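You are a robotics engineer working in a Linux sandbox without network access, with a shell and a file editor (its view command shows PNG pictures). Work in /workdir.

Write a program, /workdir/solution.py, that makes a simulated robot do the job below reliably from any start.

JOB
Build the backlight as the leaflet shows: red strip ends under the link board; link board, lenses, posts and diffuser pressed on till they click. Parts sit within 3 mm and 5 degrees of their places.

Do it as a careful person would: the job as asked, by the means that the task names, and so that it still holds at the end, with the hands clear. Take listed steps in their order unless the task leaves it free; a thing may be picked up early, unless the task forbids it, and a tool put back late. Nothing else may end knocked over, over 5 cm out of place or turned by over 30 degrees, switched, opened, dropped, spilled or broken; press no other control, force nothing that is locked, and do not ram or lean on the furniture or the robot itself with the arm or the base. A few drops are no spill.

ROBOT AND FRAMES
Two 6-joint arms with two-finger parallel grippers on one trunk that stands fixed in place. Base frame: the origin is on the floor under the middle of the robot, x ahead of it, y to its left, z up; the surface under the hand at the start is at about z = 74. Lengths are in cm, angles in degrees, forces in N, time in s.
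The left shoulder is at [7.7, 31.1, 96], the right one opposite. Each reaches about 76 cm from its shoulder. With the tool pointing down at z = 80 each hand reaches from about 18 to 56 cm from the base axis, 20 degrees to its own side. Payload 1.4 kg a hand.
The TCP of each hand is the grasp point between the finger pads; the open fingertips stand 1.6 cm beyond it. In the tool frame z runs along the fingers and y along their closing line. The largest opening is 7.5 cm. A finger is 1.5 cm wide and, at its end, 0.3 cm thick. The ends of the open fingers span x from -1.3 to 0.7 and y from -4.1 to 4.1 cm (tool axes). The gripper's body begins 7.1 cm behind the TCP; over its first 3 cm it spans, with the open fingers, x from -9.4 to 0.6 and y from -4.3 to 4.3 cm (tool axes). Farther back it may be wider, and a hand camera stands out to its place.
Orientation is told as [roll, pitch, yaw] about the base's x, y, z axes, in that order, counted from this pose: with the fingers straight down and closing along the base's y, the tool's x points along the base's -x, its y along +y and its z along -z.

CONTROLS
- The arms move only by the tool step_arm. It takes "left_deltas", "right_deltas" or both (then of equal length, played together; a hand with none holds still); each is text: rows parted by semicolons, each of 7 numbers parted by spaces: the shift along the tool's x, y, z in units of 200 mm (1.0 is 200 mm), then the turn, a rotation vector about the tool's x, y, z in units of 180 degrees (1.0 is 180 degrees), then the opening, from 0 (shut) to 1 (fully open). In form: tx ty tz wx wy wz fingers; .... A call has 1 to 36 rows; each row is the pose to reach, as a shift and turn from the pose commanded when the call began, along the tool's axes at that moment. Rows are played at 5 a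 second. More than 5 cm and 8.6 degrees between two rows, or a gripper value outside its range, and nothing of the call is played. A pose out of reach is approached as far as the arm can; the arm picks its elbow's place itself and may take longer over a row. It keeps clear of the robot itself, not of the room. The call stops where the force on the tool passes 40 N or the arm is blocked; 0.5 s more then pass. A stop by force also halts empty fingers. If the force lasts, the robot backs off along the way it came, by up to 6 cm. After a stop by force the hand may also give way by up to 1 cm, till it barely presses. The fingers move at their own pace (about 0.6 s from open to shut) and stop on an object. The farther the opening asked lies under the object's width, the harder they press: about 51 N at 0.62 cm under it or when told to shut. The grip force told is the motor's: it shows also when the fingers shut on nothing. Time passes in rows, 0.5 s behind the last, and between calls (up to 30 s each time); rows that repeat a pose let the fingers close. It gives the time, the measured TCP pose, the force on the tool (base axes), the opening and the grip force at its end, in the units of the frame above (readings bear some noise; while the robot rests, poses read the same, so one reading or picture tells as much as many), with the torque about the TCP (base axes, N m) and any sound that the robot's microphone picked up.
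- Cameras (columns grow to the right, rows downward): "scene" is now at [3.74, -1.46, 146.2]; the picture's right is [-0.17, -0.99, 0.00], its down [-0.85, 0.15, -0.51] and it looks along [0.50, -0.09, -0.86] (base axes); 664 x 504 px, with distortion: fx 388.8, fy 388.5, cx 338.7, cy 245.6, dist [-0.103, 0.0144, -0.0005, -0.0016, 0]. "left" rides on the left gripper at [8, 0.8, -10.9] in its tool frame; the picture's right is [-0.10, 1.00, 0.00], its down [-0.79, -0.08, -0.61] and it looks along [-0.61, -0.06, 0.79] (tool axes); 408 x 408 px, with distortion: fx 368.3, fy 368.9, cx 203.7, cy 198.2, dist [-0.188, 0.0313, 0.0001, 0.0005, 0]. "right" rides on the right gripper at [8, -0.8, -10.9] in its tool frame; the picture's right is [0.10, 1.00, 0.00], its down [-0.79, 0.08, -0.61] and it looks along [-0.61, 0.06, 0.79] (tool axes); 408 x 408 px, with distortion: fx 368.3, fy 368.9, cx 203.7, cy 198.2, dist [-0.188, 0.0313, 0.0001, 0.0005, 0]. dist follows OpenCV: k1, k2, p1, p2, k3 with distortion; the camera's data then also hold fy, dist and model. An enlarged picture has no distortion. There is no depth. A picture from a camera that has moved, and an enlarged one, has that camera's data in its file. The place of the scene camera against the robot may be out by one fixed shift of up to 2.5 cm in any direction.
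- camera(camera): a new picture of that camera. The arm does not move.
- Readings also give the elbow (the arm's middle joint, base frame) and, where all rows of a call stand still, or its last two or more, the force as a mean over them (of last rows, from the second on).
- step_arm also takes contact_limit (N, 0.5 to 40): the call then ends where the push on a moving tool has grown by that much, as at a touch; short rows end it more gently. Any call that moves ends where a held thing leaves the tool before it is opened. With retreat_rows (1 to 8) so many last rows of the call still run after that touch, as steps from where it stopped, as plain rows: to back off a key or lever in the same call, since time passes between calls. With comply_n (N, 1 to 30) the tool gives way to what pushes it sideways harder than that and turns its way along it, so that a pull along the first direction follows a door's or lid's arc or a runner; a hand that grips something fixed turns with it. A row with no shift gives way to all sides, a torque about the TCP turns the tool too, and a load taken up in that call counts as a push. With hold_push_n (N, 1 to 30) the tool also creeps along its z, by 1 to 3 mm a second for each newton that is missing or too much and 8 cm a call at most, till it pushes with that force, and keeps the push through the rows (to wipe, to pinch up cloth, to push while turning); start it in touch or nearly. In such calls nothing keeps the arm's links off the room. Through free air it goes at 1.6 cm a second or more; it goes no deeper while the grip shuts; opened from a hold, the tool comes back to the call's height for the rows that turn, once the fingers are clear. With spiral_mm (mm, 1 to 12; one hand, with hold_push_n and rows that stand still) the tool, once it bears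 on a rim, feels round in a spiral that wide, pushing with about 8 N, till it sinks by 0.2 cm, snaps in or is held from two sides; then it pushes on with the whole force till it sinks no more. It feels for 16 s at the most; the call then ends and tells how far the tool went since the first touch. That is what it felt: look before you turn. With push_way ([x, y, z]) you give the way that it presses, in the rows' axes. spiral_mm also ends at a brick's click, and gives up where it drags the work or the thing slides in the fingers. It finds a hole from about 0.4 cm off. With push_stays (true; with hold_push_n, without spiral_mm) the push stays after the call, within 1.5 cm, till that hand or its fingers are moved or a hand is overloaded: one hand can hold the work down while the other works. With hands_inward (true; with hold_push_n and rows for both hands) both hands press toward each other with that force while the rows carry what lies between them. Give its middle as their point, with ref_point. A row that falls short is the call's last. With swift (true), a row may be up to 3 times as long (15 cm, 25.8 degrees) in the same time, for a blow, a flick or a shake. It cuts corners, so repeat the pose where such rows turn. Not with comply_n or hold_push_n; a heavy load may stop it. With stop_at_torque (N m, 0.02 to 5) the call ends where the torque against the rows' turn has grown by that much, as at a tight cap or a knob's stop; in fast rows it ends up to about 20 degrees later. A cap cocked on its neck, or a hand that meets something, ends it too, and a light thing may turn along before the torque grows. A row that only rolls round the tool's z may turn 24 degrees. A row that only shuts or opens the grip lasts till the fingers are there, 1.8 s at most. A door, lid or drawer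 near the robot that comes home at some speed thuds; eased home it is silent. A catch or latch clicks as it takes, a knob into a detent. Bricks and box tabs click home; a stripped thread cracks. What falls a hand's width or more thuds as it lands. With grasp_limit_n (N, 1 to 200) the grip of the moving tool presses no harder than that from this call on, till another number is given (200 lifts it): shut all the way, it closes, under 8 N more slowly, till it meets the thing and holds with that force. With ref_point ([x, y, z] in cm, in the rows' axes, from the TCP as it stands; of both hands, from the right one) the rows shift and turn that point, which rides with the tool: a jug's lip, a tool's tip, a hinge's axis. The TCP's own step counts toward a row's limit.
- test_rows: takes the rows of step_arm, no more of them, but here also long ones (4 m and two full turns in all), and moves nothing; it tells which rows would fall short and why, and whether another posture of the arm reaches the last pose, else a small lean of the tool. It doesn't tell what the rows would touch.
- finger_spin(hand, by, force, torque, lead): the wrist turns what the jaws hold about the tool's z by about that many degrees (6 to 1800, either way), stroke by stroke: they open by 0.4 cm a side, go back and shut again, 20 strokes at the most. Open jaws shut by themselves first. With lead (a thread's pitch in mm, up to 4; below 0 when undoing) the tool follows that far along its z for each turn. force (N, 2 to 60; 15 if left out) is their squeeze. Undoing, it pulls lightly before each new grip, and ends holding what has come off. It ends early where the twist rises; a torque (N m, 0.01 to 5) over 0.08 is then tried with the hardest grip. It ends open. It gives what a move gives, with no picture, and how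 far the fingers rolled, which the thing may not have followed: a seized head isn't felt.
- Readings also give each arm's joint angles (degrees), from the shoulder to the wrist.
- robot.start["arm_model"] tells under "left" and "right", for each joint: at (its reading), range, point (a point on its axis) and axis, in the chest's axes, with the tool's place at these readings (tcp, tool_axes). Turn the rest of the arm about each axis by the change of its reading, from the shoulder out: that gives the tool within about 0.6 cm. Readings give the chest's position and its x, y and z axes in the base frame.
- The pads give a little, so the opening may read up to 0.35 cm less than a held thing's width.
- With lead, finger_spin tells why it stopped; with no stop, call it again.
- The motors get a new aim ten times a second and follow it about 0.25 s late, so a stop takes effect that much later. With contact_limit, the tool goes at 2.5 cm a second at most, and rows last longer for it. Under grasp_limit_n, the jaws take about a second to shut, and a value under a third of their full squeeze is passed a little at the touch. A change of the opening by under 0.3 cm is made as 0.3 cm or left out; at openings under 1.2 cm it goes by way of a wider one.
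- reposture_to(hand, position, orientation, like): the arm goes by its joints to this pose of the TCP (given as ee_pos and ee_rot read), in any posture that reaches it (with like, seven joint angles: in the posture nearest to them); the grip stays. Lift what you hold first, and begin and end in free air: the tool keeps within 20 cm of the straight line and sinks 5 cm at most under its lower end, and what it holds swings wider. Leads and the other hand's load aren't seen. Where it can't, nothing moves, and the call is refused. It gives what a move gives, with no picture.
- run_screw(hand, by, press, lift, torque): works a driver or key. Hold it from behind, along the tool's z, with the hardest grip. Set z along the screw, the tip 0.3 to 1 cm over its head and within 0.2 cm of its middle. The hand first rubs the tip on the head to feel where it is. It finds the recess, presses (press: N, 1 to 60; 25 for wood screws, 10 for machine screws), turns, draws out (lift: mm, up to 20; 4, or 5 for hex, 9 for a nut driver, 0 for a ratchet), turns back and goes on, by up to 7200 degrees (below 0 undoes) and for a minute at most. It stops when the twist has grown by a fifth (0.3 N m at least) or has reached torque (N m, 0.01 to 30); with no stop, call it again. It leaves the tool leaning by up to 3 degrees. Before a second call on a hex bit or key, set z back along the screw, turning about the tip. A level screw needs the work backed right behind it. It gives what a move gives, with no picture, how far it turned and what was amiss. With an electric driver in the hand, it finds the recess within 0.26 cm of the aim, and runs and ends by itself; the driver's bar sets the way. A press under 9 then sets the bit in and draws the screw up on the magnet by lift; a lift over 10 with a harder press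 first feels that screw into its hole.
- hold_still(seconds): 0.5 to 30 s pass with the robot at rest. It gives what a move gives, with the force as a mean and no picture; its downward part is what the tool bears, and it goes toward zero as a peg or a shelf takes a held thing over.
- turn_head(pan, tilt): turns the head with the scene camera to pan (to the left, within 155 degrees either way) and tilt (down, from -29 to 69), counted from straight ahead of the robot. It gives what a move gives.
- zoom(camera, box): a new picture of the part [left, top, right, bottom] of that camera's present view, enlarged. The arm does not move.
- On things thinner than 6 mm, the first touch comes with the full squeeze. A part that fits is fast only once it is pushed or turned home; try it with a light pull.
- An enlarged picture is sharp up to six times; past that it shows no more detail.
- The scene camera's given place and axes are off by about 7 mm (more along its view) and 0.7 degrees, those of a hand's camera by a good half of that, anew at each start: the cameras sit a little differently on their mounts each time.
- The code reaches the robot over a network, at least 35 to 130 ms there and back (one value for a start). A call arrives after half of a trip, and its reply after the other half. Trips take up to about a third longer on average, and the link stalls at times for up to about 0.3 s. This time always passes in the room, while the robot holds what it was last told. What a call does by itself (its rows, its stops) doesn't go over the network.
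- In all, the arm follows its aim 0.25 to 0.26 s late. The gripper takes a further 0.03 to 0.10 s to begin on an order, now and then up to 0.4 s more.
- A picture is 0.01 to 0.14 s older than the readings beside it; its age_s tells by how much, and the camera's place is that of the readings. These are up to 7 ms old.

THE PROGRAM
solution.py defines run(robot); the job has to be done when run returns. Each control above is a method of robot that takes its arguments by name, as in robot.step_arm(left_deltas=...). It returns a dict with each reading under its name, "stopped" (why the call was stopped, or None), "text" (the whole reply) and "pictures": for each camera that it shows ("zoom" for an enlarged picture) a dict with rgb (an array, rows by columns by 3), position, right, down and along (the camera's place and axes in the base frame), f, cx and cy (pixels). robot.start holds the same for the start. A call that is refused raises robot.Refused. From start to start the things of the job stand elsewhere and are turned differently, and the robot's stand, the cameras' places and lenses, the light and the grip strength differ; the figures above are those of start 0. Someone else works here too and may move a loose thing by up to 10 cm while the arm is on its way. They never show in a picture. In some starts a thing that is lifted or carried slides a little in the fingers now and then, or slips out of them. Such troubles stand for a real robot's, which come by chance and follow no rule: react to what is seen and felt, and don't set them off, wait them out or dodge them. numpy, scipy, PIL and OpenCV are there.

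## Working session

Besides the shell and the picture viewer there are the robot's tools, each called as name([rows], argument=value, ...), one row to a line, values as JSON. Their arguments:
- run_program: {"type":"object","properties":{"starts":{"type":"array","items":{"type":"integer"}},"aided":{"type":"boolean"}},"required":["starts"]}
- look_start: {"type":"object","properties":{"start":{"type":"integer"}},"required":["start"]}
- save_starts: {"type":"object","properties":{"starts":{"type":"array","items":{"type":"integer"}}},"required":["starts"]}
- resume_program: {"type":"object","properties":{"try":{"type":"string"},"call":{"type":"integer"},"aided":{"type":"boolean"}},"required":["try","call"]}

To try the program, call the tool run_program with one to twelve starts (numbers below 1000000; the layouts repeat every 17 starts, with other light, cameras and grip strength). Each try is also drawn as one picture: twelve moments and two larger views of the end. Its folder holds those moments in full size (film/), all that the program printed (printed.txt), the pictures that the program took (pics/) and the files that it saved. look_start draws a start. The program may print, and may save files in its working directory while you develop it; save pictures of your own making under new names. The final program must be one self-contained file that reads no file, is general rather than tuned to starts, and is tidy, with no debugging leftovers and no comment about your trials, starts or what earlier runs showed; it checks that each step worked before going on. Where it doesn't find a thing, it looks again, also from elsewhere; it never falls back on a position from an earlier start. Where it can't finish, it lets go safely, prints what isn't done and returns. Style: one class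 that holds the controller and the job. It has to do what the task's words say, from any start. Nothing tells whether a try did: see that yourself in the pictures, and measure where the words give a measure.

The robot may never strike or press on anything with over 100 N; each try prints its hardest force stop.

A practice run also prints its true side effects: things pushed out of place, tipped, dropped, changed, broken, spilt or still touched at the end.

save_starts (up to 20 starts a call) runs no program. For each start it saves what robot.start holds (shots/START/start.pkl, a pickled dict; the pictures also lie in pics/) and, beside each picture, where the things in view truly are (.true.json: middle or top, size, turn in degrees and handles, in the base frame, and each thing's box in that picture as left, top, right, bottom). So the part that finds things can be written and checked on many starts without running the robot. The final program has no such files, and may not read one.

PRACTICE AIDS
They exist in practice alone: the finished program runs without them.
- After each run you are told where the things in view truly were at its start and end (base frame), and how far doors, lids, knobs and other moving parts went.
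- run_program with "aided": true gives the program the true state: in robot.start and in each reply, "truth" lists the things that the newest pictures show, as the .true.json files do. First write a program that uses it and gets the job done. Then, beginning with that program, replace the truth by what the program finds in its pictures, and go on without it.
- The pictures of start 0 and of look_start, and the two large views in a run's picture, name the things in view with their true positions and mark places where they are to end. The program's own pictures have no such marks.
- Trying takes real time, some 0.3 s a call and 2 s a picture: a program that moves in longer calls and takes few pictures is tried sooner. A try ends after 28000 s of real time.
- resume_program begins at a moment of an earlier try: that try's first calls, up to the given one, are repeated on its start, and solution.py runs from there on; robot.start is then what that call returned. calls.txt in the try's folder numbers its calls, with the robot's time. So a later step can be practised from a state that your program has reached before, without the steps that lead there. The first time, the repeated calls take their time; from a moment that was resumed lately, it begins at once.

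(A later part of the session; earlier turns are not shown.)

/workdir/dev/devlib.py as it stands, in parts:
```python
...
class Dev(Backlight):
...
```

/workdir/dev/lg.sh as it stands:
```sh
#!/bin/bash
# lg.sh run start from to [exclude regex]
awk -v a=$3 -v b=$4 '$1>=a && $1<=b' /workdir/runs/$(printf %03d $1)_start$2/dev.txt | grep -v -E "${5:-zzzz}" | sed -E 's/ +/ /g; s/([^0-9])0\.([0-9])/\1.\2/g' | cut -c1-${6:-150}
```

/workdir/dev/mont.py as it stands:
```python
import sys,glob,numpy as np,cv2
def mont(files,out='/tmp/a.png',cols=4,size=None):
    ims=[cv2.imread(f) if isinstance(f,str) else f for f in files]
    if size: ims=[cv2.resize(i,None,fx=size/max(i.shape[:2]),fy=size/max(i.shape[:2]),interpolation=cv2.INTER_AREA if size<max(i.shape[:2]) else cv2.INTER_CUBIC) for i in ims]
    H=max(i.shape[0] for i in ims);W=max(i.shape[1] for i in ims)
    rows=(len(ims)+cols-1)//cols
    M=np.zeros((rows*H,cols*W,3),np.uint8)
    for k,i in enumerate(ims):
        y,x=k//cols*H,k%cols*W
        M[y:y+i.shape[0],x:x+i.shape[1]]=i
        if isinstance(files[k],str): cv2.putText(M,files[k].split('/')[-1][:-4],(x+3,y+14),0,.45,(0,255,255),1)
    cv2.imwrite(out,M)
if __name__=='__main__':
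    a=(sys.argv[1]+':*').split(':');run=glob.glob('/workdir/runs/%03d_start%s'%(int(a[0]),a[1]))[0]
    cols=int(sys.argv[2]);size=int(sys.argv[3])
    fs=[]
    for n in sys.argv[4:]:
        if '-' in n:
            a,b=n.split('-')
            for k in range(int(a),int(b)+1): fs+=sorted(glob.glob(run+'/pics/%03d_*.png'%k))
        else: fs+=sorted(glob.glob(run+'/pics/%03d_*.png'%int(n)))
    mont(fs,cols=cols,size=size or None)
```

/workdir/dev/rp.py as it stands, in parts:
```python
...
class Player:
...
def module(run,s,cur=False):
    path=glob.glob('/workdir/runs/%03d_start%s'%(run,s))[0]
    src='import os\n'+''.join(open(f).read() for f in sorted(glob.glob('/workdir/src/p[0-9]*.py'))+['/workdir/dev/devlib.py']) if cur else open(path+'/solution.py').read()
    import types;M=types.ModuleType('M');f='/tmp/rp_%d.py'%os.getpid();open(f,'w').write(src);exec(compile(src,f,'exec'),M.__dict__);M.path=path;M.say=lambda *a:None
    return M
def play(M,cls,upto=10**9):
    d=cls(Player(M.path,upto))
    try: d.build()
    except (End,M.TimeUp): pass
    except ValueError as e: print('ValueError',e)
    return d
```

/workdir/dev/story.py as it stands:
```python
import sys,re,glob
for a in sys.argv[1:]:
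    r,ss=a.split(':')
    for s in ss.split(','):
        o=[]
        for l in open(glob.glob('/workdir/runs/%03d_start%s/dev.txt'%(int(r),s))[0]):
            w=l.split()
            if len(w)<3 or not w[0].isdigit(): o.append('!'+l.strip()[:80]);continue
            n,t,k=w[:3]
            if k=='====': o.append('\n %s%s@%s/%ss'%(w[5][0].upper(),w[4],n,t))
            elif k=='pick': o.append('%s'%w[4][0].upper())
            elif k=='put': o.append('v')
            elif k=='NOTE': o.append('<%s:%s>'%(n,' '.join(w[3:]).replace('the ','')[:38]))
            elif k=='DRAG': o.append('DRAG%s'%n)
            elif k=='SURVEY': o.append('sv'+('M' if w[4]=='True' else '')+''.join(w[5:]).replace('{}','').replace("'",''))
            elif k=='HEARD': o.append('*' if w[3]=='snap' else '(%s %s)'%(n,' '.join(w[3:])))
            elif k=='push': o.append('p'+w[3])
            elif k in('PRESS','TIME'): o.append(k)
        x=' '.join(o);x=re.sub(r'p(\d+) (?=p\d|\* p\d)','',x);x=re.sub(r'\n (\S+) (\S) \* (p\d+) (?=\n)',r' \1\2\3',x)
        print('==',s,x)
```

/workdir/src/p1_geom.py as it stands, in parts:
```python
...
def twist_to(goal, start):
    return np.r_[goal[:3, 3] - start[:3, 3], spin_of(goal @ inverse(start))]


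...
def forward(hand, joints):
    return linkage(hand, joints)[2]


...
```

```bash
cd /workdir/dev; bash lg.sh 15 22 200 285 'xxx' 190
```

```text
200 263 at grasp [.20 .07 -.00 .20 -1.54 -.02]
201 263 target err [-.00 -.13 .07] tilt 0/0
202 265 width 1.66 [-.20 -.15 -.01 1.33 -.93 -1.09]
204 266 hold ((1.00 35 1) (1.00 35 0)) [-.17 .04 .05 1.05 -.25 -.05]
204 266 true err [.01 -.03 -.05] tilt 1/1
204 266 holding .61 None
206 270 hold ((.94 35 0) (.97 35 0)) [.01 -.00 -.00 .08 -.29 -.01]
206 270 true err [-.04 .07 -.04] tilt 1/1
206 270 seat ((pan .94 166 1) (strip .98 102 1) (board .81 176 2) (strip 1.00 36 0))
208 272 hold ((1.00 35 1) (1.00 35 0)) [.02 .00 -.04 .01 -.36 -.00]
208 272 true err [-.09 .11 .01] tilt 2/2
208 272 seat ((pan .90 46 3) (strip .96 67 5) (board .83 57 4))
210 273 hold ((.94 35 0) (.94 35 0)) [.00 .00 -.01 -.00 -.01 -.00]
210 273 true err [.01 .00 .04] tilt 2/1
210 273 seat ((pan .91 42 3) (strip .89 65 1) (board .99 40 1))
210 273 miss .81 [-.62 -.35 .00 -.52 .58 .21]
213 276 hold ((.97 35 0) (.97 35 0)) [.00 -.00 -.00 .02 -.07 -.00]
213 276 true err [.05 .09 .08] tilt 2/2
213 276 seat ((pan .83 44 1) (strip .90 69 1) (board .99 44 1))
213 276 miss 1.11 [-.56 -.40 .00 -.51 .61 .13]
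215 278 hold ((1.00 35 0) (1.00 35 0)) [-.00 .00 -.00 .06 .09 -.00]
215 278 true err [.03 -.02 .03] tilt 2/2
215 278 seat ((pan .88 44 1) (strip .91 66 0) (board .98 44 0))
215 278 miss 1.10 [-.57 -.41 .00 -.41 .58 .14]
217 279 hold ((1.00 35 0) (1.00 35 0)) [.00 -.00 -.00 -.08 -.04 .00]
217 279 true err [.01 -.02 .03] tilt 2/2
217 279 seat ((pan .77 46 1) (strip .93 66 1) (board .99 42 1))
217 279 miss 1.08 [-.46 -.61 .00 -1.07 .39 .00]
219 280 hold ((1.00 35 0) (1.00 35 0)) [-.00 .00 .00 .05 .01 -.00]
219 280 true err [.03 .06 .01] tilt 1/0
219 280 seat ((pan .77 43 0) (strip .97 59 1) (board .93 41 1))
219 280 miss 1.07 [-.04 -.18 .00 .05 -.45 -.13]
221 282 hold ((.99 35 0) (.99 35 0)) [-.00 .00 .00 .04 .00 -.00]
221 282 true err [.07 .05 .00] tilt 1/1
221 282 seat ((pan .74 44 1) (strip .90 62 1) (board .99 39 1))
221 282 miss 1.07 [-.17 -.22 .00 .02 -.12 -.05]
223 283 hold ((.97 35 0) (.97 35 0)) [-.00 .00 .00 .01 .04 -.00]
223 283 true err [.03 .11 .01] tilt 1/1
223 283 seat ((pan .91 43 2) (strip .89 65 3) (board .97 42 3))
223 283 miss 1.09 [-.39 .01 .00 .07 -.02 .40]
224 285 NOTE the lens can't be lined up
226 288 holding 5.18 None
228 290 hold ((1.00 35 0) (.97 35 0)) [.00 -.00 .01 .00 .15 .00]
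228 290 true err [.03 .04 .07] tilt 1/1
228 290 seat ((pan .95 146 1) (strip .97 115 1) (board .93 147 1))
230 292 hold ((1.00 35 0) (.99 35 0)) [.01 -.00 -.02 -.08 -.29 .01]
230 292 true err [-.06 .06 .01] tilt 2/1
230 292 seat ((pan .98 43 2) (strip .93 75 2) (board .81 37 1))
232 294 hold ((.98 35 0) (.98 35 0)) [.00 -.00 -.01 -.09 .06 .01]
232 294 true err [-.00 .02 .03] tilt 2/1
232 294 seat ((pan .97 34 2) (strip .94 72 2) (board .82 32 1))
232 294 miss .89 [-.61 -.07 .00 -.33 .40 .47]
235 297 hold ((.98 35 0) (.98 35 0)) [.01 .00 -.01 -.01 -.08 .00]
235 297 true err [.05 -.02 .06] tilt 3/2
235 297 seat ((pan .98 48 1) (strip .92 75 1) (board .92 44 1))
235 297 miss 1.62 [-.48 -.43 .00 -.51 .72 -.19]
237 299 hold ((.96 35 0) (.96 35 0)) [-.00 -.00 -.00 -.04 .18 .00]
237 299 true err [.04 -.07 .02] tilt 1/0
237 299 seat ((pan .92 37 1) (strip .93 69 1) (board .87 39 2))
237 299 miss .78 [-.13 -.16 .00 .12 -.19 -.10]
239 300 hold ((.97 35 0) (.97 35 0)) [.00 -.00 -.00 -.03 -.01 .00]
239 300 true err [-.10 -.01 .03] tilt 0/0
239 300 seat ((pan .94 35 0) (strip .94 62 1) (board .87 37 0))
239 300 miss .80 [.08 -.01 .00 .40 -.60 -.10]
240 302 down [-.07 -.06 .18 -.67 .68 -.02]
241 302 hold ((.98 35 0) (.86 34 3)) [-.00 .00 .00 -.12 .13 .01]
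241 302 true err [-.05 .04 .06] tilt 1/1
241 302 seat ((pan .78 33 2) (strip .90 51 5) (board .86 31 1))
241 302 seen down [-.07 -.05 .20 -.54 .83 -.07]
242 304 push 8.00 (-1.20 -.40 8.90) 0
243 306 HEARD snap
243 306 push 14.00 (-1.00 .00 15.50) 1
246 311 ==== SEAT 4 lens
246 311 pick lens right [26.23 1.74 74.00] .48 1.04 1.80 [.02 .01 1.77] .33 False
256 323 at grasp [-.27 -.37 -.21 -.80 .37 -.26]
257 323 target err [-.03 -.07 .09] tilt 1/0
258 324 width 1.66 [.42 -.22 .19 .47 .78 1.02]
260 326 hold ((1.00 39 1) (1.00 39 0)) [.37 .01 .12 .32 .65 -.00]
260 326 true err [-.09 -.07 .15] tilt 1/1
260 326 holding .56 None
262 328 hold ((.90 39 0) (.91 39 0)) [.01 -.01 -.01 -.03 -.18 .00]
262 328 true err [-.04 .07 .20] tilt 1/1
262 328 seat ((pan .96 143 1) (strip .99 129 1) (board .88 118 0) (lens 1.00 49 1) (strip 1.00 28 1))
264 331 hold ((.97 39 0) (.97 39 0)) [-.01 .00 .00 .03 .05 .00]
264 331 true err [.03 .06 .13] tilt 2/1
264 331 seat ((pan .96 25 0) (strip 1.00 58 2) (lens .97 38 3))
266 332 hold ((.98 39 0) (.98 39 0)) [-.01 .00 .01 .01 .11 .00]
266 332 true err [.00 -.11 .08] tilt 2/1
266 332 seat ((strip .98 53 5) (lens .95 26 4))
266 332 miss 1.06 [-.47 -.23 .00 -.18 .26 .28]
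268 334 hold ((.97 39 0) (.97 39 0)) [-.01 -.00 .00 -.06 .10 .00]
268 334 true err [.00 -.06 .12] tilt 2/2
268 334 seat ((pan .95 24 0) (strip .99 54 1) (lens .99 43 2))
268 334 miss .97 [-.51 -.39 .00 -.36 .56 -.06]
270 336 hold ((.97 39 0) (.97 39 0)) [-.00 -.00 .00 -.04 -.09 .00]
270 336 true err [.02 -.01 .08] tilt 2/2
270 336 seat ((strip .99 54 1) (lens 1.00 31 1))
270 336 miss .95 [-.54 -.40 .00 -.56 .79 -.17]
272 337 hold ((.97 39 0) (.95 39 0)) [-.00 -.00 .00 -.01 .03 .00]
272 337 true err [-.05 .00 .08] tilt 2/2
272 337 seat ((strip .98 54 3) (lens .99 33 1))
272 337 miss .96 [-.40 -.27 .00 -.35 .49 -.12]
274 338 hold ((.97 39 0) (.97 39 0)) [-.00 .00 .00 -.00 .05 .00]
274 338 true err [-.00 .00 .10] tilt 2/2
274 338 seat ((strip .98 54 1) (lens .99 44 1))
274 338 miss .96 [-.41 -.27 .00 -.35 .49 -.12]
276 340 hold ((.97 39 0) (.97 39 0)) [.00 -.00 -.00 -.03 -.05 -.00]
276 340 true err [.00 -.04 .08] tilt 2/1
276 340 seat ((strip .96 56 1) (lens .97 32 1))
276 340 miss .95 [-.25 -.14 .00 -.21 .25 -.05]
278 341 hold ((.97 39 0) (.97 39 0)) [.00 -.00 -.00 -.03 .04 -.00]
278 341 true err [-.06 .05 .06] tilt 2/1
278 341 seat ((strip .98 54 1) (lens .94 42 0))
278 341 miss .82 [-.31 -.15 .00 -.25 .38 .25]
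279 342 NOTE the lens can't be lined up
281 346 holding 5.16 None
283 348 hold ((.88 39 0) (.91 38 0)) [.01 -.00 -.00 -.00 -.07 -.00]
283 348 true err [-.02 -.01 .12] tilt 1/0
283 348 seat ((pan .97 157 1) (strip .99 151 0) (board .86 88 0) (lens .92 49 0))
285 350 hold ((.99 39 0) (.99 39 0)) [.00 .00 -.02 .04 -.04 -.01]
285 350 true err [-.03 .01 .07] tilt 2/1
285 350 seat ((pan .96 26 1) (strip 1.00 57 1))
```

```bash
cd /workdir/dev; cat > j1.py <<'EOF'
from rp import *
import sys
run,s,a,b=int(sys.argv[1]),sys.argv[2],int(sys.argv[3]),int(sys.argv[4])
M=module(run,s);globals().update({k:v for k,v in vars(M).items() if not k.startswith('__')})
class D(M.Dev):
    def log(s,*a): pass
    def reach(s,arm,goal,via=(),pace=1.0,free=True):
        b4=arm.joints.copy();tr=arm.trail.copy()
        M.Dev.reach(s,arm,goal,via,pace,free)
        if a<=s.robot.n<=b:
            print(s.robot.n,arm.hand[0],len(via),'want',goal-b4,'aim-goal',arm.aim-goal,'got-goal',arm.joints-goal,'F',s.reply[arm.hand+'_ft_force'])
            if s.robot.n==a: print('   J',arm.joints)
play(M,D,b+1)
EOF
python3 j1.py 15 22 205 280
```

```text
205 r 11 want [-11.02  36.21 -65.73  29.65   1.35  11.67] aim-goal [-0.19  0.48 -0.3   0.31  0.77  0.43] got-goal [-0.34  0.19 -1.16  0.24 -0.03 -0.03] F [-1.5, -1.5, -0.5]
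   J [36.37 57.52 55.39 63.66 88.59 -8.32]
207 r 1 want [ 0.4   2.01  3.76 -5.42 -0.02  0.08] aim-goal [ 0.6   0.48  0.62 -0.99  0.    0.43] got-goal [-0.06  0.63 -2.4   0.54 -0.19  0.17] F [-0.4, 0.1, -0.2]
209 r 0 want [ 0.42  0.59  2.22 -1.25  0.12 -0.14] aim-goal [ 0.6   0.48  0.62 -0.99  0.77 -0.17] got-goal [-0.14  0.67 -1.94  0.2   0.04  0.02] F [-0.6, -0.6, -0.1]
211 r 0 want [-0.01 -0.9  -1.05  1.94 -0.01 -0.01] aim-goal [ 0.75 -0.95 -0.3   0.31  0.75 -0.17] got-goal [ 0.01  1.21 -2.78  1.18  0.05  0.01] F [0.4, -0.3, -0.8]
212 r 0 want [ 0.13 -0.98  5.82 -3.32  0.03 -0.08] aim-goal [ 0.64 -1.37  0.75 -1.01  0.66 -0.17] got-goal [-0.05  0.25 -2.    0.24 -0.03  0.06] F [1.8, 0.3, -0.2]
214 r 0 want [ 0.05 -0.23  1.85 -0.15  0.03 -0.09] aim-goal [ 0.66 -1.44  0.83 -1.02  0.67 -0.21] got-goal [-0.04  0.26 -1.87  0.15 -0.03  0.1 ] F [0.2, -0.2, 0.1]
216 r 0 want [ 0.02 -0.38  2.12 -0.37 -0.04 -0.13] aim-goal [ 0.68 -1.57  0.95 -1.04 -0.56 -0.27] got-goal [ 0.04  0.2  -1.74 -0.02 -0.7   0.09] F [1.7, 1.7, 0.2]
218 r 0 want [-0.   -0.16  1.66  0.09  0.61 -0.08] aim-goal [ 0.64 -1.59  0.97  0.13  0.76 -0.32] got-goal [ 0.03  0.25 -1.72  1.23 -0.12 -0.11] F [-0.7, 0.3, -0.1]
220 r 0 want [-0.05 -0.26  1.76 -1.26  0.22  0.06] aim-goal [-0.19 -1.63  1.01 -1.03  0.8   0.43] got-goal [-0.27  0.23 -1.7   0.91 -0.06  0.03] F [-0.2, 0.0, -0.3]
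222 r 0 want [-0.06 -0.25  1.74 -0.97  0.05 -0.01] aim-goal [-0.11 -1.64  1.02 -1.04  0.82  0.42] got-goal [-0.3   0.23 -1.74  0.88  0.05  0.15] F [-0.4, 0.2, -1.3]
224 r 0 want [ 0.29 -0.29  1.85 -0.98 -0.07 -0.12] aim-goal [ 0.68 -1.65  1.03 -1.04 -0.35 -0.29] got-goal [-0.03  0.07 -1.47  0.22 -0.64 -0.02] F [0.7, 0.0, -0.5]
226 r 0 want [-0.02 -1.57 -2.2   3.76 -0.01 -0.02] aim-goal [ 0.73 -1.65 -0.12 -0.    0.3  -0.25] got-goal [ 0.01  0.32 -2.02  0.6   0.04 -0.07] F [0.1, -0.6, -0.9]
227 r 5 want [-1.37 -2.57  4.15  1.28  2.97 28.34] aim-goal [-0.02 -1.65  1.03 -1.04  0.8   0.42] got-goal [-0.23  0.17 -1.49 -0.17 -0.12 -0.22] F [1.5, 0.8, 0.6]
229 r 1 want [ 0.02  1.51  5.01 -5.89  0.32  0.37] aim-goal [ 0.    0.28  1.03 -1.04  0.8   0.42] got-goal [-0.29  0.55 -1.69  0.37 -0.13  0.06] F [0.0, -0.4, 0.1]
231 r 0 want [ 0.34  0.64  1.68 -1.24  0.08 -0.02] aim-goal [ 0.69  0.28  1.03 -1.04  0.8   0.39] got-goal [-0.05  0.37 -1.55  0.27  0.08  0.12] F [0.6, -0.9, -0.3]
233 r 0 want [-0.01 -0.94 -1.02  1.93 -0.01 -0.01] aim-goal [ 0.75 -1.65  0.01 -0.09  0.73  0.28] got-goal [ 0.05  0.46 -1.72  0.34  0.04  0.03] F [-0.8, -0.2, -1.2]
234 r 0 want [ 0.37  0.04  4.33 -2.52 -0.   -0.11] aim-goal [ 0.71 -2.15  1.03 -1.05  0.69 -0.25] got-goal [ 0.07 -0.6  -1.43 -0.14 -0.01 -0.16] F [1.5, 0.5, 0.4]
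236 r 0 want [-0.08  0.74  1.19  0.25 -0.    0.09] aim-goal [-0.02  0.17  1.03 -0.15  0.7   0.42] got-goal [-0.21  0.4  -1.26  0.74  0.11  0.07] F [-1.3, 0.2, -0.1]
238 r 0 want [ 0.    0.    0.    0.43  0.18 -0.02] aim-goal [ 0.19 -0.23  2.29 -0.2   0.78  0.37] got-goal [-0.01 -0.08  0.16  0.03 -0.16  0.01] F [-0.9, 0.0, 0.6]
240 r 0 want [0.   1.51 0.   0.   0.   0.  ] aim-goal [ 0.2   0.05  2.13 -0.23  0.94  0.36] got-goal [ 0.   -0.23 -0.34  0.31  0.19  0.12] F [-0.4, 0.0, 1.9]
246 r 1 want [-0.04 -2.88 -5.    7.85 -0.01 -0.04] aim-goal [ 0.   -1.65  0.09 -0.21  0.    0.  ] got-goal [-0.26  0.77 -3.19  1.07 -0.24 -0.06] F [0.1, -0.2, -0.4]
247 r 8 want [ 19.31 -21.37  44.9  -19.71  -0.27   3.58] aim-goal [ 0.    0.05  1.03 -1.    0.    0.  ] got-goal [-0.96  0.64 -0.7  -0.02 -0.15 -0.75] F [-0.1, 1.2, -0.1]
249 r 1 want [ 1.31  2.34  3.33 -6.14 -0.02  0.72] aim-goal [ 0.69  0.05  1.03 -1.    0.    0.4 ] got-goal [-0.18 -0.17 -1.17  0.11  0.08 -0.17] F [-0.7, -0.5, 0.8]
251 r 0 want [ 0.01  1.13  1.82 -1.71 -0.01  2.31] aim-goal [ 0.86  0.05  1.03 -1.   -0.07  0.4 ] got-goal [-0.03 -0.28 -0.79 -0.09 -0.07 -0.23] F [0.9, -0.2, 0.5]
253 r 0 want [ 0.05  1.12  0.81 -0.65  0.08  0.2 ] aim-goal [ 0.69  0.13  1.03 -0.98  0.88  0.47] got-goal [-0.08 -0.15 -0.79 -0.07  0.23 -0.23] F [-0.1, -0.5, -0.2]
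254 r 0 want [ 0.05  0.15  0.79  0.07 -0.1   0.22] aim-goal [ 0.69  0.13  1.03 -0.21 -0.11  0.47] got-goal [ 0.    0.07 -0.6   0.15  0.02  0.03] F [-0.4, -1.1, 1.1]
255 r 0 want [ 0.04 -0.07  0.6  -0.13 -0.05 -0.02] aim-goal [ 0.69 -1.65  1.03 -0.98 -0.11  0.46] got-goal [-0.1  -0.06 -0.62 -0.12 -0.09  0.07] F [0.0, 0.7, -0.7]
256 r 0 want [ 0.05  0.05  0.62  0.1   0.04 -0.07] aim-goal [ 0.69  0.13  1.03 -0.21 -0.06 -0.21] got-goal [-0.11 -0.15 -0.43 -0.28 -0.2  -0.39] F [0.0, 0.2, 1.6]
259 r 1 want [-0.07 -5.23 -2.53  7.75 -0.01 -0.07] aim-goal [ 0.   -1.65  0.09 -0.21  0.    0.  ] got-goal [-0.75 -0.15 -1.   -0.13 -0.14 -0.53] F [-0.1, -0.5, -1.1]
261 r 6 want [-21.93  15.62 -30.02  15.93  -0.05 -28.52] aim-goal [ 0.04  0.13  0.09 -0.21  0.   -0.21] got-goal [-0.3  -0.08 -1.11  0.27 -0.1  -0.21] F [-1.6, -0.5, 0.0]
263 r 1 want [ 0.4   2.26  3.67 -5.52  0.11  0.23] aim-goal [ 0.69  0.13  1.03 -0.98  0.88  0.47] got-goal [-0.14  0.17 -1.02  0.03  0.06 -0.07] F [1.4, 1.4, 0.9]
265 r 0 want [ 0.42  0.48  1.83 -1.69 -0.02  0.11] aim-goal [ 0.69  0.13  1.03 -0.98  0.84  0.47] got-goal [-0.07  0.18 -1.68  0.49 -0.01  0.25] F [-0.1, 0.4, -0.2]
267 r 0 want [ 0.09 -0.33  1.99 -0.71  0.01 -0.2 ] aim-goal [ 0.7  -1.65  1.03 -1.    0.84 -0.21] got-goal [ 0.1   0.13 -1.56  0.06  0.07 -0.  ] F [2.3, 0.9, 0.3]
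269 r 0 want [-0.07 -0.31  1.8  -0.29  0.   -0.02] aim-goal [ 0.04 -1.65  1.03 -1.01  0.77 -0.18] got-goal [-0.23  0.1  -1.4  -0.09 -0.02 -0.07] F [1.4, 0.7, -0.5]
271 r 0 want [-0.05 -0.01  1.21  0.27  0.05  0.1 ] aim-goal [ 0.11 -1.74  1.03 -0.21  0.88  0.4 ] got-goal [-0.02 -0.07 -1.01 -0.   -0.03 -0.08] F [0.2, 1.0, -0.1]
273 r 0 want [-0.01  0.02  1.11 -0.02  0.03  0.09] aim-goal [ 0.15 -1.69  1.03 -0.19  0.88  0.44] got-goal [-0.   -0.1  -0.99 -0.12 -0.04 -0.11] F [0.6, 0.4, 0.0]
275 r 0 want [-0.    0.02  1.12 -0.02  0.03  0.11] aim-goal [ 0.15 -1.6   1.03 -0.05  0.88  0.51] got-goal [-0.03 -0.15 -0.77  0.19 -0.   -0.04] F [-0.4, 0.0, 0.0]
277 r 0 want [ 0.03  0.22  0.67 -0.06  0.04  0.07] aim-goal [ 0.15  0.08  1.03 -0.71  0.85  0.53] got-goal [-0.05 -0.06 -0.62 -0.16  0.06  0.21] F [-0.8, 0.3, 0.6]
279 r 0 want [ 0.    0.    0.    0.75 -0.1   0.  ] aim-goal [ 0.2   0.14  1.65 -0.21 -0.11  0.31] got-goal [-0.06  0.14 -0.03  0.06 -0.35  0.04] F [-2.1, -0.6, 0.9]
```

```bash
cd /workdir/dev; cat > j2.py <<'EOF'
from rp import *
import sys
run=int(sys.argv[1])
for s in sys.argv[2].split(','):
    M=module(run,s);globals().update({k:v for k,v in vars(M).items() if not k.startswith('__')})
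    R={'left':[],'right':[]}
    class D(M.Dev):
        def log(s,*a):
            if a[0]=='NOTE' and 'stopped' in a[1]: R['left' if 'left arm' in a[1] else 'right'].append((s.robot.n,a[1][:90]))
        def regain_aim(s,arm):
            if not arm.aim_known: R[arm.hand].append((s.robot.n,'regain'))
            M.Dev.regain_aim(s,arm)
        def reach(s,arm,goal,via=(),pace=1.0,free=True):
            M.Dev.reach(s,arm,goal,via,pace,free)
            if free: R[arm.hand].append((s.robot.n,twist_to(forward(arm.hand,arm.joints),forward(arm.hand,arm.aim)),arm.joints-arm.aim))
    play(M,D,int(sys.argv[3]) if len(sys.argv)>3 else 10**9)
    for h in R:
        buf=[]
        def fl():
            global buf
            if buf: print(s,h[0],buf[0][0],buf[-1][0],len(buf),np.mean([b[1] for b in buf],0),np.mean([b[2] for b in buf],0))
            buf=[]
        for e in R[h]:
            if len(e)==2: fl();print(s,h[0],e)
            else:
                buf.append(e)
                if len(buf)>=25: fl()
        fl()
EOF
python3 j2.py 15 22 420; grep -n "^10[3-9] \|^11[0-2] " ../runs/015_start22/calls.txt | cut -c1-250
```

```text
22 l 2 104 23 [ 0.15  0.04  0.12 -0.12 -0.05  0.07] [-0.1  -0.05 -0.21  0.11 -0.03 -0.04]
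22 l (106, 'the left arm stopped: stopped in row 6 (left hand): the held thing left the tool; the comm')
22 l (108, 'regain')
22 l 110 177 22 [ 0.11 -0.    0.23 -0.08 -0.11 -0.01] [-0.06 -0.21 -0.16  0.24  0.01 -0.06]
22 l (185, 'the left arm stopped: stopped in row 7 (left hand): the arm was blocked (hand on something')
22 l 188 188 1 [-0.66  0.48 -1.75  1.22  1.59 -0.05] [ 0.04  1.59  1.57 -1.16 -0.01 -0.01]
22 l (188, 'regain')
22 l 190 420 12 [ 0.    0.1  -0.16  0.39  0.07 -0.  ] [ 0.04  0.24 -0.24  0.27  0.14 -0.03]
22 r 3 207 25 [ 0.3   0.07  0.15  0.27 -0.09 -0.19] [-0.26 -0.08 -0.36  0.25 -0.01 -0.07]
22 r 209 265 25 [ 0.6   0.11  0.09  0.59  0.15 -0.38] [-0.58  1.07 -2.33  1.03 -0.55 -0.17]
22 r 267 323 25 [ 0.63  0.28  0.21  0.92 -0.16 -0.24] [-0.39  0.79 -2.09  0.67 -0.66 -0.14]
22 r 325 380 17 [ 0.62  0.09  0.    0.65 -0.01 -0.4 ] [-0.31  1.53 -2.87  1.11 -0.54  0.19]
22 r (384, 'the right arm stopped: a pose is out of reach')
22 r (386, 'regain')
22 r 388 392 2 [ 0.43  0.03  0.78  0.88 -0.59 -0.22] [ 0.24 -0.76  0.13 -0.69 -0.29  0.52]
103:103 152.7 s step_arm
104:104 154.5 s step_arm
105:105 154.6 s camera
106:106 156.4 s step_arm
107:107 157.9 s step_arm
108:108 159.5 s step_arm
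109:109 160.3 s reposture_to
110:110 163.1 s step_arm
111:111 163.2 s zoom
112:112 163.3 s zoom
```

```bash
cd /workdir/dev; cat > j3.py <<'EOF'
from rp import *
import sys
for s in sys.argv[2].split(','):
    p=Player(glob.glob('/workdir/runs/%03d_start%s'%(int(sys.argv[1]),s))[0])
    print(s,[(p.start[h+'_ee_pos'],p.start[h+'_ee_rot']) for h in('left','right')])
EOF
python3 j3.py 15 17,18,20,22,26,27,30,33; timeout 550 python3 j2.py 15 27,33,20 300
```

```text
17 [([26.58, 45.73, 101.47], [0.9, 0.0, 0.4]), ([30.75, -12.61, 98.03], [0.6, 0.0, 0.3])]
18 [([37.91, 20.34, 95.85], [0.4, -0.3, -0.2]), ([32.52, -7.95, 95.85], [-0.1, -0.4, 0.2])]
20 [([31.54, 10.72, 95.91], [-0.6, -0.2, -0.3]), ([31.46, -23.3, 100.83], [0.2, 0.8, 0.1])]
22 [([35.56, 17.0, 95.76], [-0.4, 0.0, -0.1]), ([30.51, -13.46, 95.74], [0.5, 0.0, 0.0])]
26 [([29.1, 41.53, 95.48], [0.5, 0.3, 0.1]), ([28.66, -16.96, 98.47], [0.6, -0.1, 0.1])]
27 [([27.38, 44.8, 95.65], [0.4, 0.5, 0.2]), ([30.56, -13.26, 95.8], [0.5, -0.1, 0.3])]
30 [([29.73, 40.52, 95.59], [0.6, 0.4, 0.1]), ([28.83, -26.81, 95.77], [0.5, -0.3, 0.1])]
33 [([28.19, 43.63, 100.19], [0.3, -0.4, 0.1]), ([33.47, -20.85, 95.85], [0.7, -0.3, 0.0])]
27 l 2 77 25 [0.01 0.15 0.16 0.13 0.26 0.03] [-0.12 -0.28  0.09  0.34 -0.17 -0.05]
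27 l 82 84 2 [ 0.02  0.17 -0.59  0.54  0.55  0.1 ] [ 0.16  0.85  0.19 -0.43  0.23  0.25]
27 r 3 141 25 [ 0.07 -0.02  0.09  0.02 -0.09  0.03] [ 0.02 -0.13 -0.02  0.04  0.07 -0.01]
27 r 143 206 25 [-0.03 -0.13  0.24  0.03 -0.06 -0.12] [-0.19 -0.44  0.19  0.17 -0.02 -0.06]
27 r 208 266 25 [-0.15 -0.1   0.19 -0.05  0.35 -0.22] [-0.13 -0.24 -0.01  0.53 -0.04  0.1 ]
27 r 267 297 12 [-0.03 -0.02  0.11 -0.03  0.09  0.06] [ 0.02 -0.2   0.01  0.27 -0.06 -0.04]Traceback (most recent call last):
  File "/workdir/dev/j2.py", line 5, in <module>
    M=module(run,s);globals().update({k:v for k,v in vars(M).items() if not k.startswith('__')})
  File "/workdir/dev/rp.py", line 25, in module
    path=glob.glob('/workdir/runs/%03d_start%s'%(run,s))[0]
                   ~~~~~~~~~~~~~~~~~~~~~~~~~~~~^~~~~~~~
TypeError: %d format: a real number is required, not function
```

```bash
cd /workdir/dev; sed -i 's/^run=int(sys.argv\[1\])/RUN=int(sys.argv[1])/; s/module(run,s)/module(RUN,s)/; s/len(buf)>=25/len(buf)>=int(os.environ.get("N",25))/' j2.py; N=3 python3 j2.py 15 22 215 | grep -v "^22 l [0-9]"; N=12 timeout 500 python3 j2.py 15 20,33 380
```

```text
22 l (106, 'the left arm stopped: stopped in row 6 (left hand): the held thing left the tool; the comm')
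22 l (108, 'regain')
22 l (185, 'the left arm stopped: stopped in row 7 (left hand): the arm was blocked (hand on something')
22 l (188, 'regain')
22 r 3 19 3 [-0.04 -0.03  0.05  0.41  0.22 -0.27] [-0.09 -0.47  0.59  0.08  0.01  0.17]
22 r 21 65 3 [-0.17 -0.18 -0.25 -0.1   0.56  0.24] [ 0.07  0.14  0.76 -0.13  0.1  -0.17]
22 r 67 73 3 [ 0.07 -0.11  0.07  0.04 -0.11  0.  ] [-0.15 -0.3   0.4  -0.22  0.03 -0.15]
22 r 75 79 3 [ 0.19 -0.    0.34 -0.52 -0.41  0.11] [ 0.19 -0.4  -0.39  0.51  0.61  0.1 ]
22 r 81 90 3 [ 0.07 -0.04  0.04 -0.49  0.04 -0.08] [ 0.12 -0.   -0.27  0.41  0.46  0.21]
22 r 92 193 3 [ 0.7   0.22  0.13  0.96 -0.47 -0.67] [-0.58 -0.02 -0.54  0.03 -0.24  0.08]
22 r 195 199 3 [ 0.9   0.4   0.38  0.93 -0.35 -0.63] [-1.03 -0.03 -1.52  0.64 -0.36 -0.38]
22 r 200 205 3 [ 0.41  0.26  0.15  0.65  0.08 -0.13] [-0.48  0.37 -1.    0.24 -0.6  -0.33]
22 r 207 211 3 [ 0.8   0.07  0.42  0.83 -0.2  -0.71] [-0.72  0.83 -2.69  1.2  -0.54  0.03]
22 r 212 214 2 [ 0.55 -0.01 -0.21  0.48  0.55 -0.92] [-0.7   1.66 -2.73  1.21 -0.69  0.27]
20 l 2 97 12 [ 0.27  0.16 -0.02  0.3  -0.3   0.18] [-0.24  0.11 -0.18  0.03  0.43 -0.06]
20 l 99 251 12 [ 0.45  0.23  0.02 -0.1  -0.22  0.26] [-0.36  0.39 -0.64  0.07 -0.03 -0.09]
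20 l 253 337 12 [ 0.97  0.25 -0.1   0.02 -0.95  0.54] [-0.43  0.77 -1.1  -0.53 -0.03  0.05]
20 l 340 360 12 [ 0.86  0.17 -0.18 -0.07 -0.34  0.32] [-0.74  1.34 -2.08  0.49  0.14 -0.47]
20 l 362 375 8 [ 1.08  0.15 -0.03 -0.19 -0.72  0.53] [-0.86  1.3  -2.44  0.58  0.34 -0.4 ]
20 r 3 44 12 [ 0.15  0.03  0.29  0.01 -0.25 -0.16] [ 0.05 -0.31 -0.2   0.27  0.26  0.2 ]
20 r 46 69 9 [-0.04  0.02  0.15 -0.07  0.19 -0.09] [ 0.01 -0.17 -0.11  0.45  0.11  0.07]
20 r (71, 'the right arm stopped: stopped in row 10 (right hand): the held thing left the tool; the c')
20 r (73, 'regain')
20 r 75 150 12 [ 0.05  0.09  0.18  0.45  0.   -0.31] [-0.09 -0.34 -0.01  0.18 -0.3   0.18]
20 r 154 166 7 [-0.05  0.12  0.21  0.04 -0.14  0.39] [ 0.19 -0.29  0.14  0.02 -0.02 -0.19]
20 r (174, 'the right arm stopped: stopped in row 5 (right hand): the arm was blocked; the commanded p')
20 r (175, 'the right arm stopped: stopped in row 9 (right hand): the arm was blocked; the commanded p')
20 r 178 178 1 [-0.86 -0.4  -1.95 -1.42  2.44  0.  ] [ 0.09  1.86  1.22 -0.25 -0.01  0.09]
20 r (178, 'regain')
20 r 180 213 12 [-0.01 -0.02 -0.03  0.03  0.1  -0.13] [-0.05 -0.01  0.13 -0.04 -0.05  0.1 ]
20 r 215 285 12 [-0.01 -0.07  0.08 -0.03  0.16  0.06] [-0.02 -0.18  0.15  0.15 -0.12 -0.04]
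20 r 287 319 12 [ 0.07 -0.01  0.08  0.04 -0.06 -0.26] [ 0.01 -0.08  0.05 -0.03  0.18  0.21]
20 r 326 327 2 [-0.11  0.12 -0.26 -0.22  0.14 -0.08] [ 0.2   0.08  0.55 -0.54 -0.01  0.23]
33 l 9 48 12 [ 0.12  0.07 -0.1   0.2  -0.08  0.11] [-0.01  0.23 -0.2   0.07  0.12  0.1 ]
33 r 2 63 12 [ 0.17  0.03  0.09  0.18 -0.27  0.08] [ 0.05 -0.25 -0.01  0.07  0.07 -0.02]
33 r 65 87 12 [ 0.09 -0.05  0.15  0.25 -0.02  0.11] [-0.27 -0.22 -0.19  0.34 -0.28 -0.36]
33 r 89 114 12 [-0.02  0.1   0.25  0.4   0.15  0.13] [-0.03 -0.46 -0.16  0.7  -0.43 -0.11]
33 r 116 143 12 [ 0.03  0.04  0.22  0.   -0.04  0.07] [ 0.03 -0.42  0.19  0.1  -0.09 -0.02]
33 r 145 164 12 [ 0.09  0.12  0.1   0.1  -0.28  0.14] [ 0.18 -0.24  0.05 -0.11 -0.07  0.04]
33 r 169 200 12 [-0.05  0.03  0.06 -0.02  0.07 -0.04] [ 0.05 -0.22  0.26  0.04  0.11  0.08]
33 r 202 233 12 [-0.06  0.1   0.11  0.13 -0.01 -0.06] [ 0.07 -0.3   0.21  0.1  -0.12  0.13]
33 r 235 269 12 [-0.19  0.05 -0.13  0.06  0.38 -0.03] [0.02 0.06 0.31 0.02 0.02 0.05]
33 r 271 302 12 [-0.07  0.07 -0.09  0.12  0.23  0.01] [ 0.05  0.11  0.08  0.06 -0.06  0.04]
33 r 304 335 12 [ 0.02 -0.   -0.   -0.01  0.11 -0.04] [ 0.01  0.05 -0.08  0.13  0.03  0.05]
33 r 340 375 12 [-0.11  0.04 -0.15  0.14  0.3   0.14] [ 0.03  0.15  0.21 -0.01 -0.   -0.11]
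```

```bash
cd /workdir/dev; python3 story.py 15:27,33,17,30 | cut -c1-900; grep -n "lined" ../runs/015_start27/dev.txt ../runs/015_start33/dev.txt | head
```

```text
== 27 svM sv 
 S0@29/52s L 
 S1@64/94s L v R <109:strip does not go down> <128:strip is not down on its place> R <155:strip does not go down> <168:strip does not go down> v R <214:strip does not go down> <235:strip can't be lined up> v R <273:strip does not go down> v R v R v R v R v R v R v R v <435:gave up on a strip> <440:not done: strip, board, lens, lens, le>
== 33 svM{strip:1} sv{strip:1} 
 S0@28/51s L v R <78:strip came down beside its place> <95:strip does not go down> <116:strip can't be lined up> v R <159:strip can't be lined up> v R v R v R v R v R v R v R v R v R v R v <370:gave up on a strip> <375:not done: strip, strip, board, lens, l>
== 17 svM sv 
 S0@28/51s L 
 S1@59/90s L sv v R <109:strip does not go down> v R sv 
 B2@157/206s DRAG157 sv L <187:pan is not where it was> svM <196:left arm stopped: stopped in row 13 (l> sv R <226:board came down beside its place> v R <260:board came down beside its place> p8.00 p14.00 p20.00 p26.00 p32.00 p34.55 <279:right arm stopped: stopped in row 3 (r> p35.62 <280:right arm stopped: stopped in row 8 (r> p38 <281:board did not click> v L v R v R v R v R v R v R v R v R v R <482:gave up on a board> v <495:not done: board, lens, lens, lens, len>
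== 30 svM sv 
 S0@29/51s R <54:strip does not go down> v R <85:strip came down beside its place> v R <123:strip came down beside its place> v R v R <174:strip does not go down> v R v R v R v R v R v R v R v R v <340:gave up on a strip> <345:not done: strip, strip, board, lens, l>
../runs/015_start27/dev.txt:265:235 287 NOTE the strip can't be lined up
../runs/015_start33/dev.txt:147:116 159 NOTE the strip can't be lined up
../runs/015_start33/dev.txt:193:159 211 NOTE the strip can't be lined up
```

```bash
cd /workdir/dev; bash lg.sh 15 33 60 160 ' hold | seat |obs' 150 | head -90
```

```text
60 108 true err [.03 -.09 .17] tilt 1/0
62 110 true err [-.01 .02 .17] tilt 2/2
64 112 true err [-.08 -.03 .23] tilt 1/2
64 112 miss .66 [.13 .20 .00 -.34 -.44 -.04]
66 113 true err [-.07 -.04 .25] tilt 2/1
66 113 miss .67 [.14 .00 .00 -1.07 -.42 .03]
69 116 true err [-.08 -.04 .19] tilt 2/2
69 116 miss .72 [.09 .01 .00 -.48 -.26 -.12]
71 118 true err [-.14 .00 .28] tilt 2/2
71 118 miss .70 [.12 -.03 .00 -.70 -.24 -.15]
73 119 true err [-.06 .00 .22] tilt 2/2
73 119 miss .64 [.11 -.04 .00 -.96 -.35 -.15]
76 122 true err [-.11 -.02 .18] tilt 2/3
76 122 miss .72 [.01 .03 .00 -.10 -.27 .09]
77 124 down [.40 .07 .60 .20 -.70 -.05]
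78 124 true err [-.03 -.05 .11] tilt 1/2
78 124 seen down [.46 .07 .62 .74 .01 -.12]
78 124 NOTE the strip came down beside its place
80 128 holding 9.65 (5.23 10.81 0 [38.82 -50.47 76.00])
82 130 true err [.04 -.03 .29] tilt 0/3
84 132 true err [-.01 -.05 .16] tilt 2/3
86 133 true err [-.07 -.04 .17] tilt 2/3
86 133 miss .59 [.07 -.01 .00 -.11 -.14 -.27]
88 135 true err [-.01 -.04 .15] tilt 2/3
88 135 miss .57 [.09 -.01 .00 -.17 .02 -.13]
90 136 true err [-.02 -.02 .14] tilt 2/3
90 136 miss .56 [.09 -.02 .00 -.27 .06 -.08]
92 137 true err [-.03 -.01 .13] tilt 2/3
92 137 miss .55 [.08 -.02 .00 -.35 .11 -.04]
93 139 down [.25 .06 .53 .42 -.97 -.04]
94 139 true err [-.02 -.05 .08] tilt 1/3
94 139 seen down [.29 .07 .57 .75 -.23 -.08]
95 141 pushed [.30 .09 .60 .81 -.26 -.09]
95 141 NOTE the strip does not go down
97 144 holding 18.70 (5.04 14.96 0 [36.47 -52.82 76.00])
99 146 true err [.05 -.01 .23] tilt 0/4
101 148 true err [-.02 -.01 .20] tilt 2/4
103 150 true err [.03 -.04 .21] tilt 2/3
103 150 miss .61 [.00 -.09 .00 -.30 .05 -.14]
105 151 true err [-.07 -.06 .16] tilt 1/4
105 151 miss .58 [.23 .03 .00 .02 -.43 .01]
107 153 true err [-.01 -.05 .14] tilt 1/4
107 153 miss .56 [.19 .02 .00 -.07 -.31 .10]
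109 154 true err [-.02 -.05 .14] tilt 1/4
109 154 miss .56 [.18 .02 .00 -.14 -.30 .06]
111 155 true err [-.02 -.04 .14] tilt 1/4
111 155 miss .56 [.19 .02 .00 -.16 -.36 .04]
113 157 true err [-.03 -.04 .14] tilt 1/4
113 157 miss .56 [.19 .02 .00 -.21 -.33 .03]
115 158 true err [-.03 -.04 .14] tilt 1/4
115 158 miss .56 [.19 .01 .00 -.24 -.35 .05]
116 159 NOTE the strip can't be lined up
118 163 holding 27.72 (5.41 15.44 0 [32.47 -56.82 76.00])
120 166 true err [-.38 -.15 .23] tilt 2/5
124 172 put [.08 -.01 .05 -.38 -.02 .23]
127 176 pick strip right [32.58 -56.90 76.01] 9.11 10.07 1.28 [-10.76 -.02 1.87] .53 False
135 186 at grasp [.08 -.12 -.00 .07 -.20 .08]
135 186 target err [-.18 -.12 -.01] tilt 1/0
136 188 width 1.29 [-.01 -.15 .00 .04 -.20 -.08]
138 190 true err [-.10 -.03 -.00] tilt 0/1
138 190 holding .97 None
140 194 true err [.03 -.06 .03] tilt 1/1
142 196 true err [.06 .05 .01] tilt 2/1
144 197 true err [-.00 .06 -.00] tilt 2/1
144 197 miss .51 [-.20 -.07 .00 .09 .43 -.19]
146 198 true err [-.05 .04 .02] tilt 1/1
146 198 miss .43 [-.02 -.07 .00 .90 -.14 .12]
148 200 true err [.05 .04 .00] tilt 1/1
148 200 miss .42 [-.02 .03 .00 1.32 -.45 -.05]
151 203 true err [.03 .05 .01] tilt 2/2
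151 203 miss .52 [-.11 -.27 .00 .04 .15 -.43]
153 205 true err [-.01 .07 .02] tilt 1/1
153 205 miss .44 [.08 .05 .00 1.28 -.24 .05]
156 208 true err [.01 .04 .03] tilt 2/2
156 208 miss .45 [-.19 -.19 .00 -.06 .37 .22]
158 210 true err [.01 -.00 .01] tilt 1/1
158 210 miss .52 [.11 .08 .00 .52 -.49 .28]
159 211 NOTE the strip can't be lined up
```

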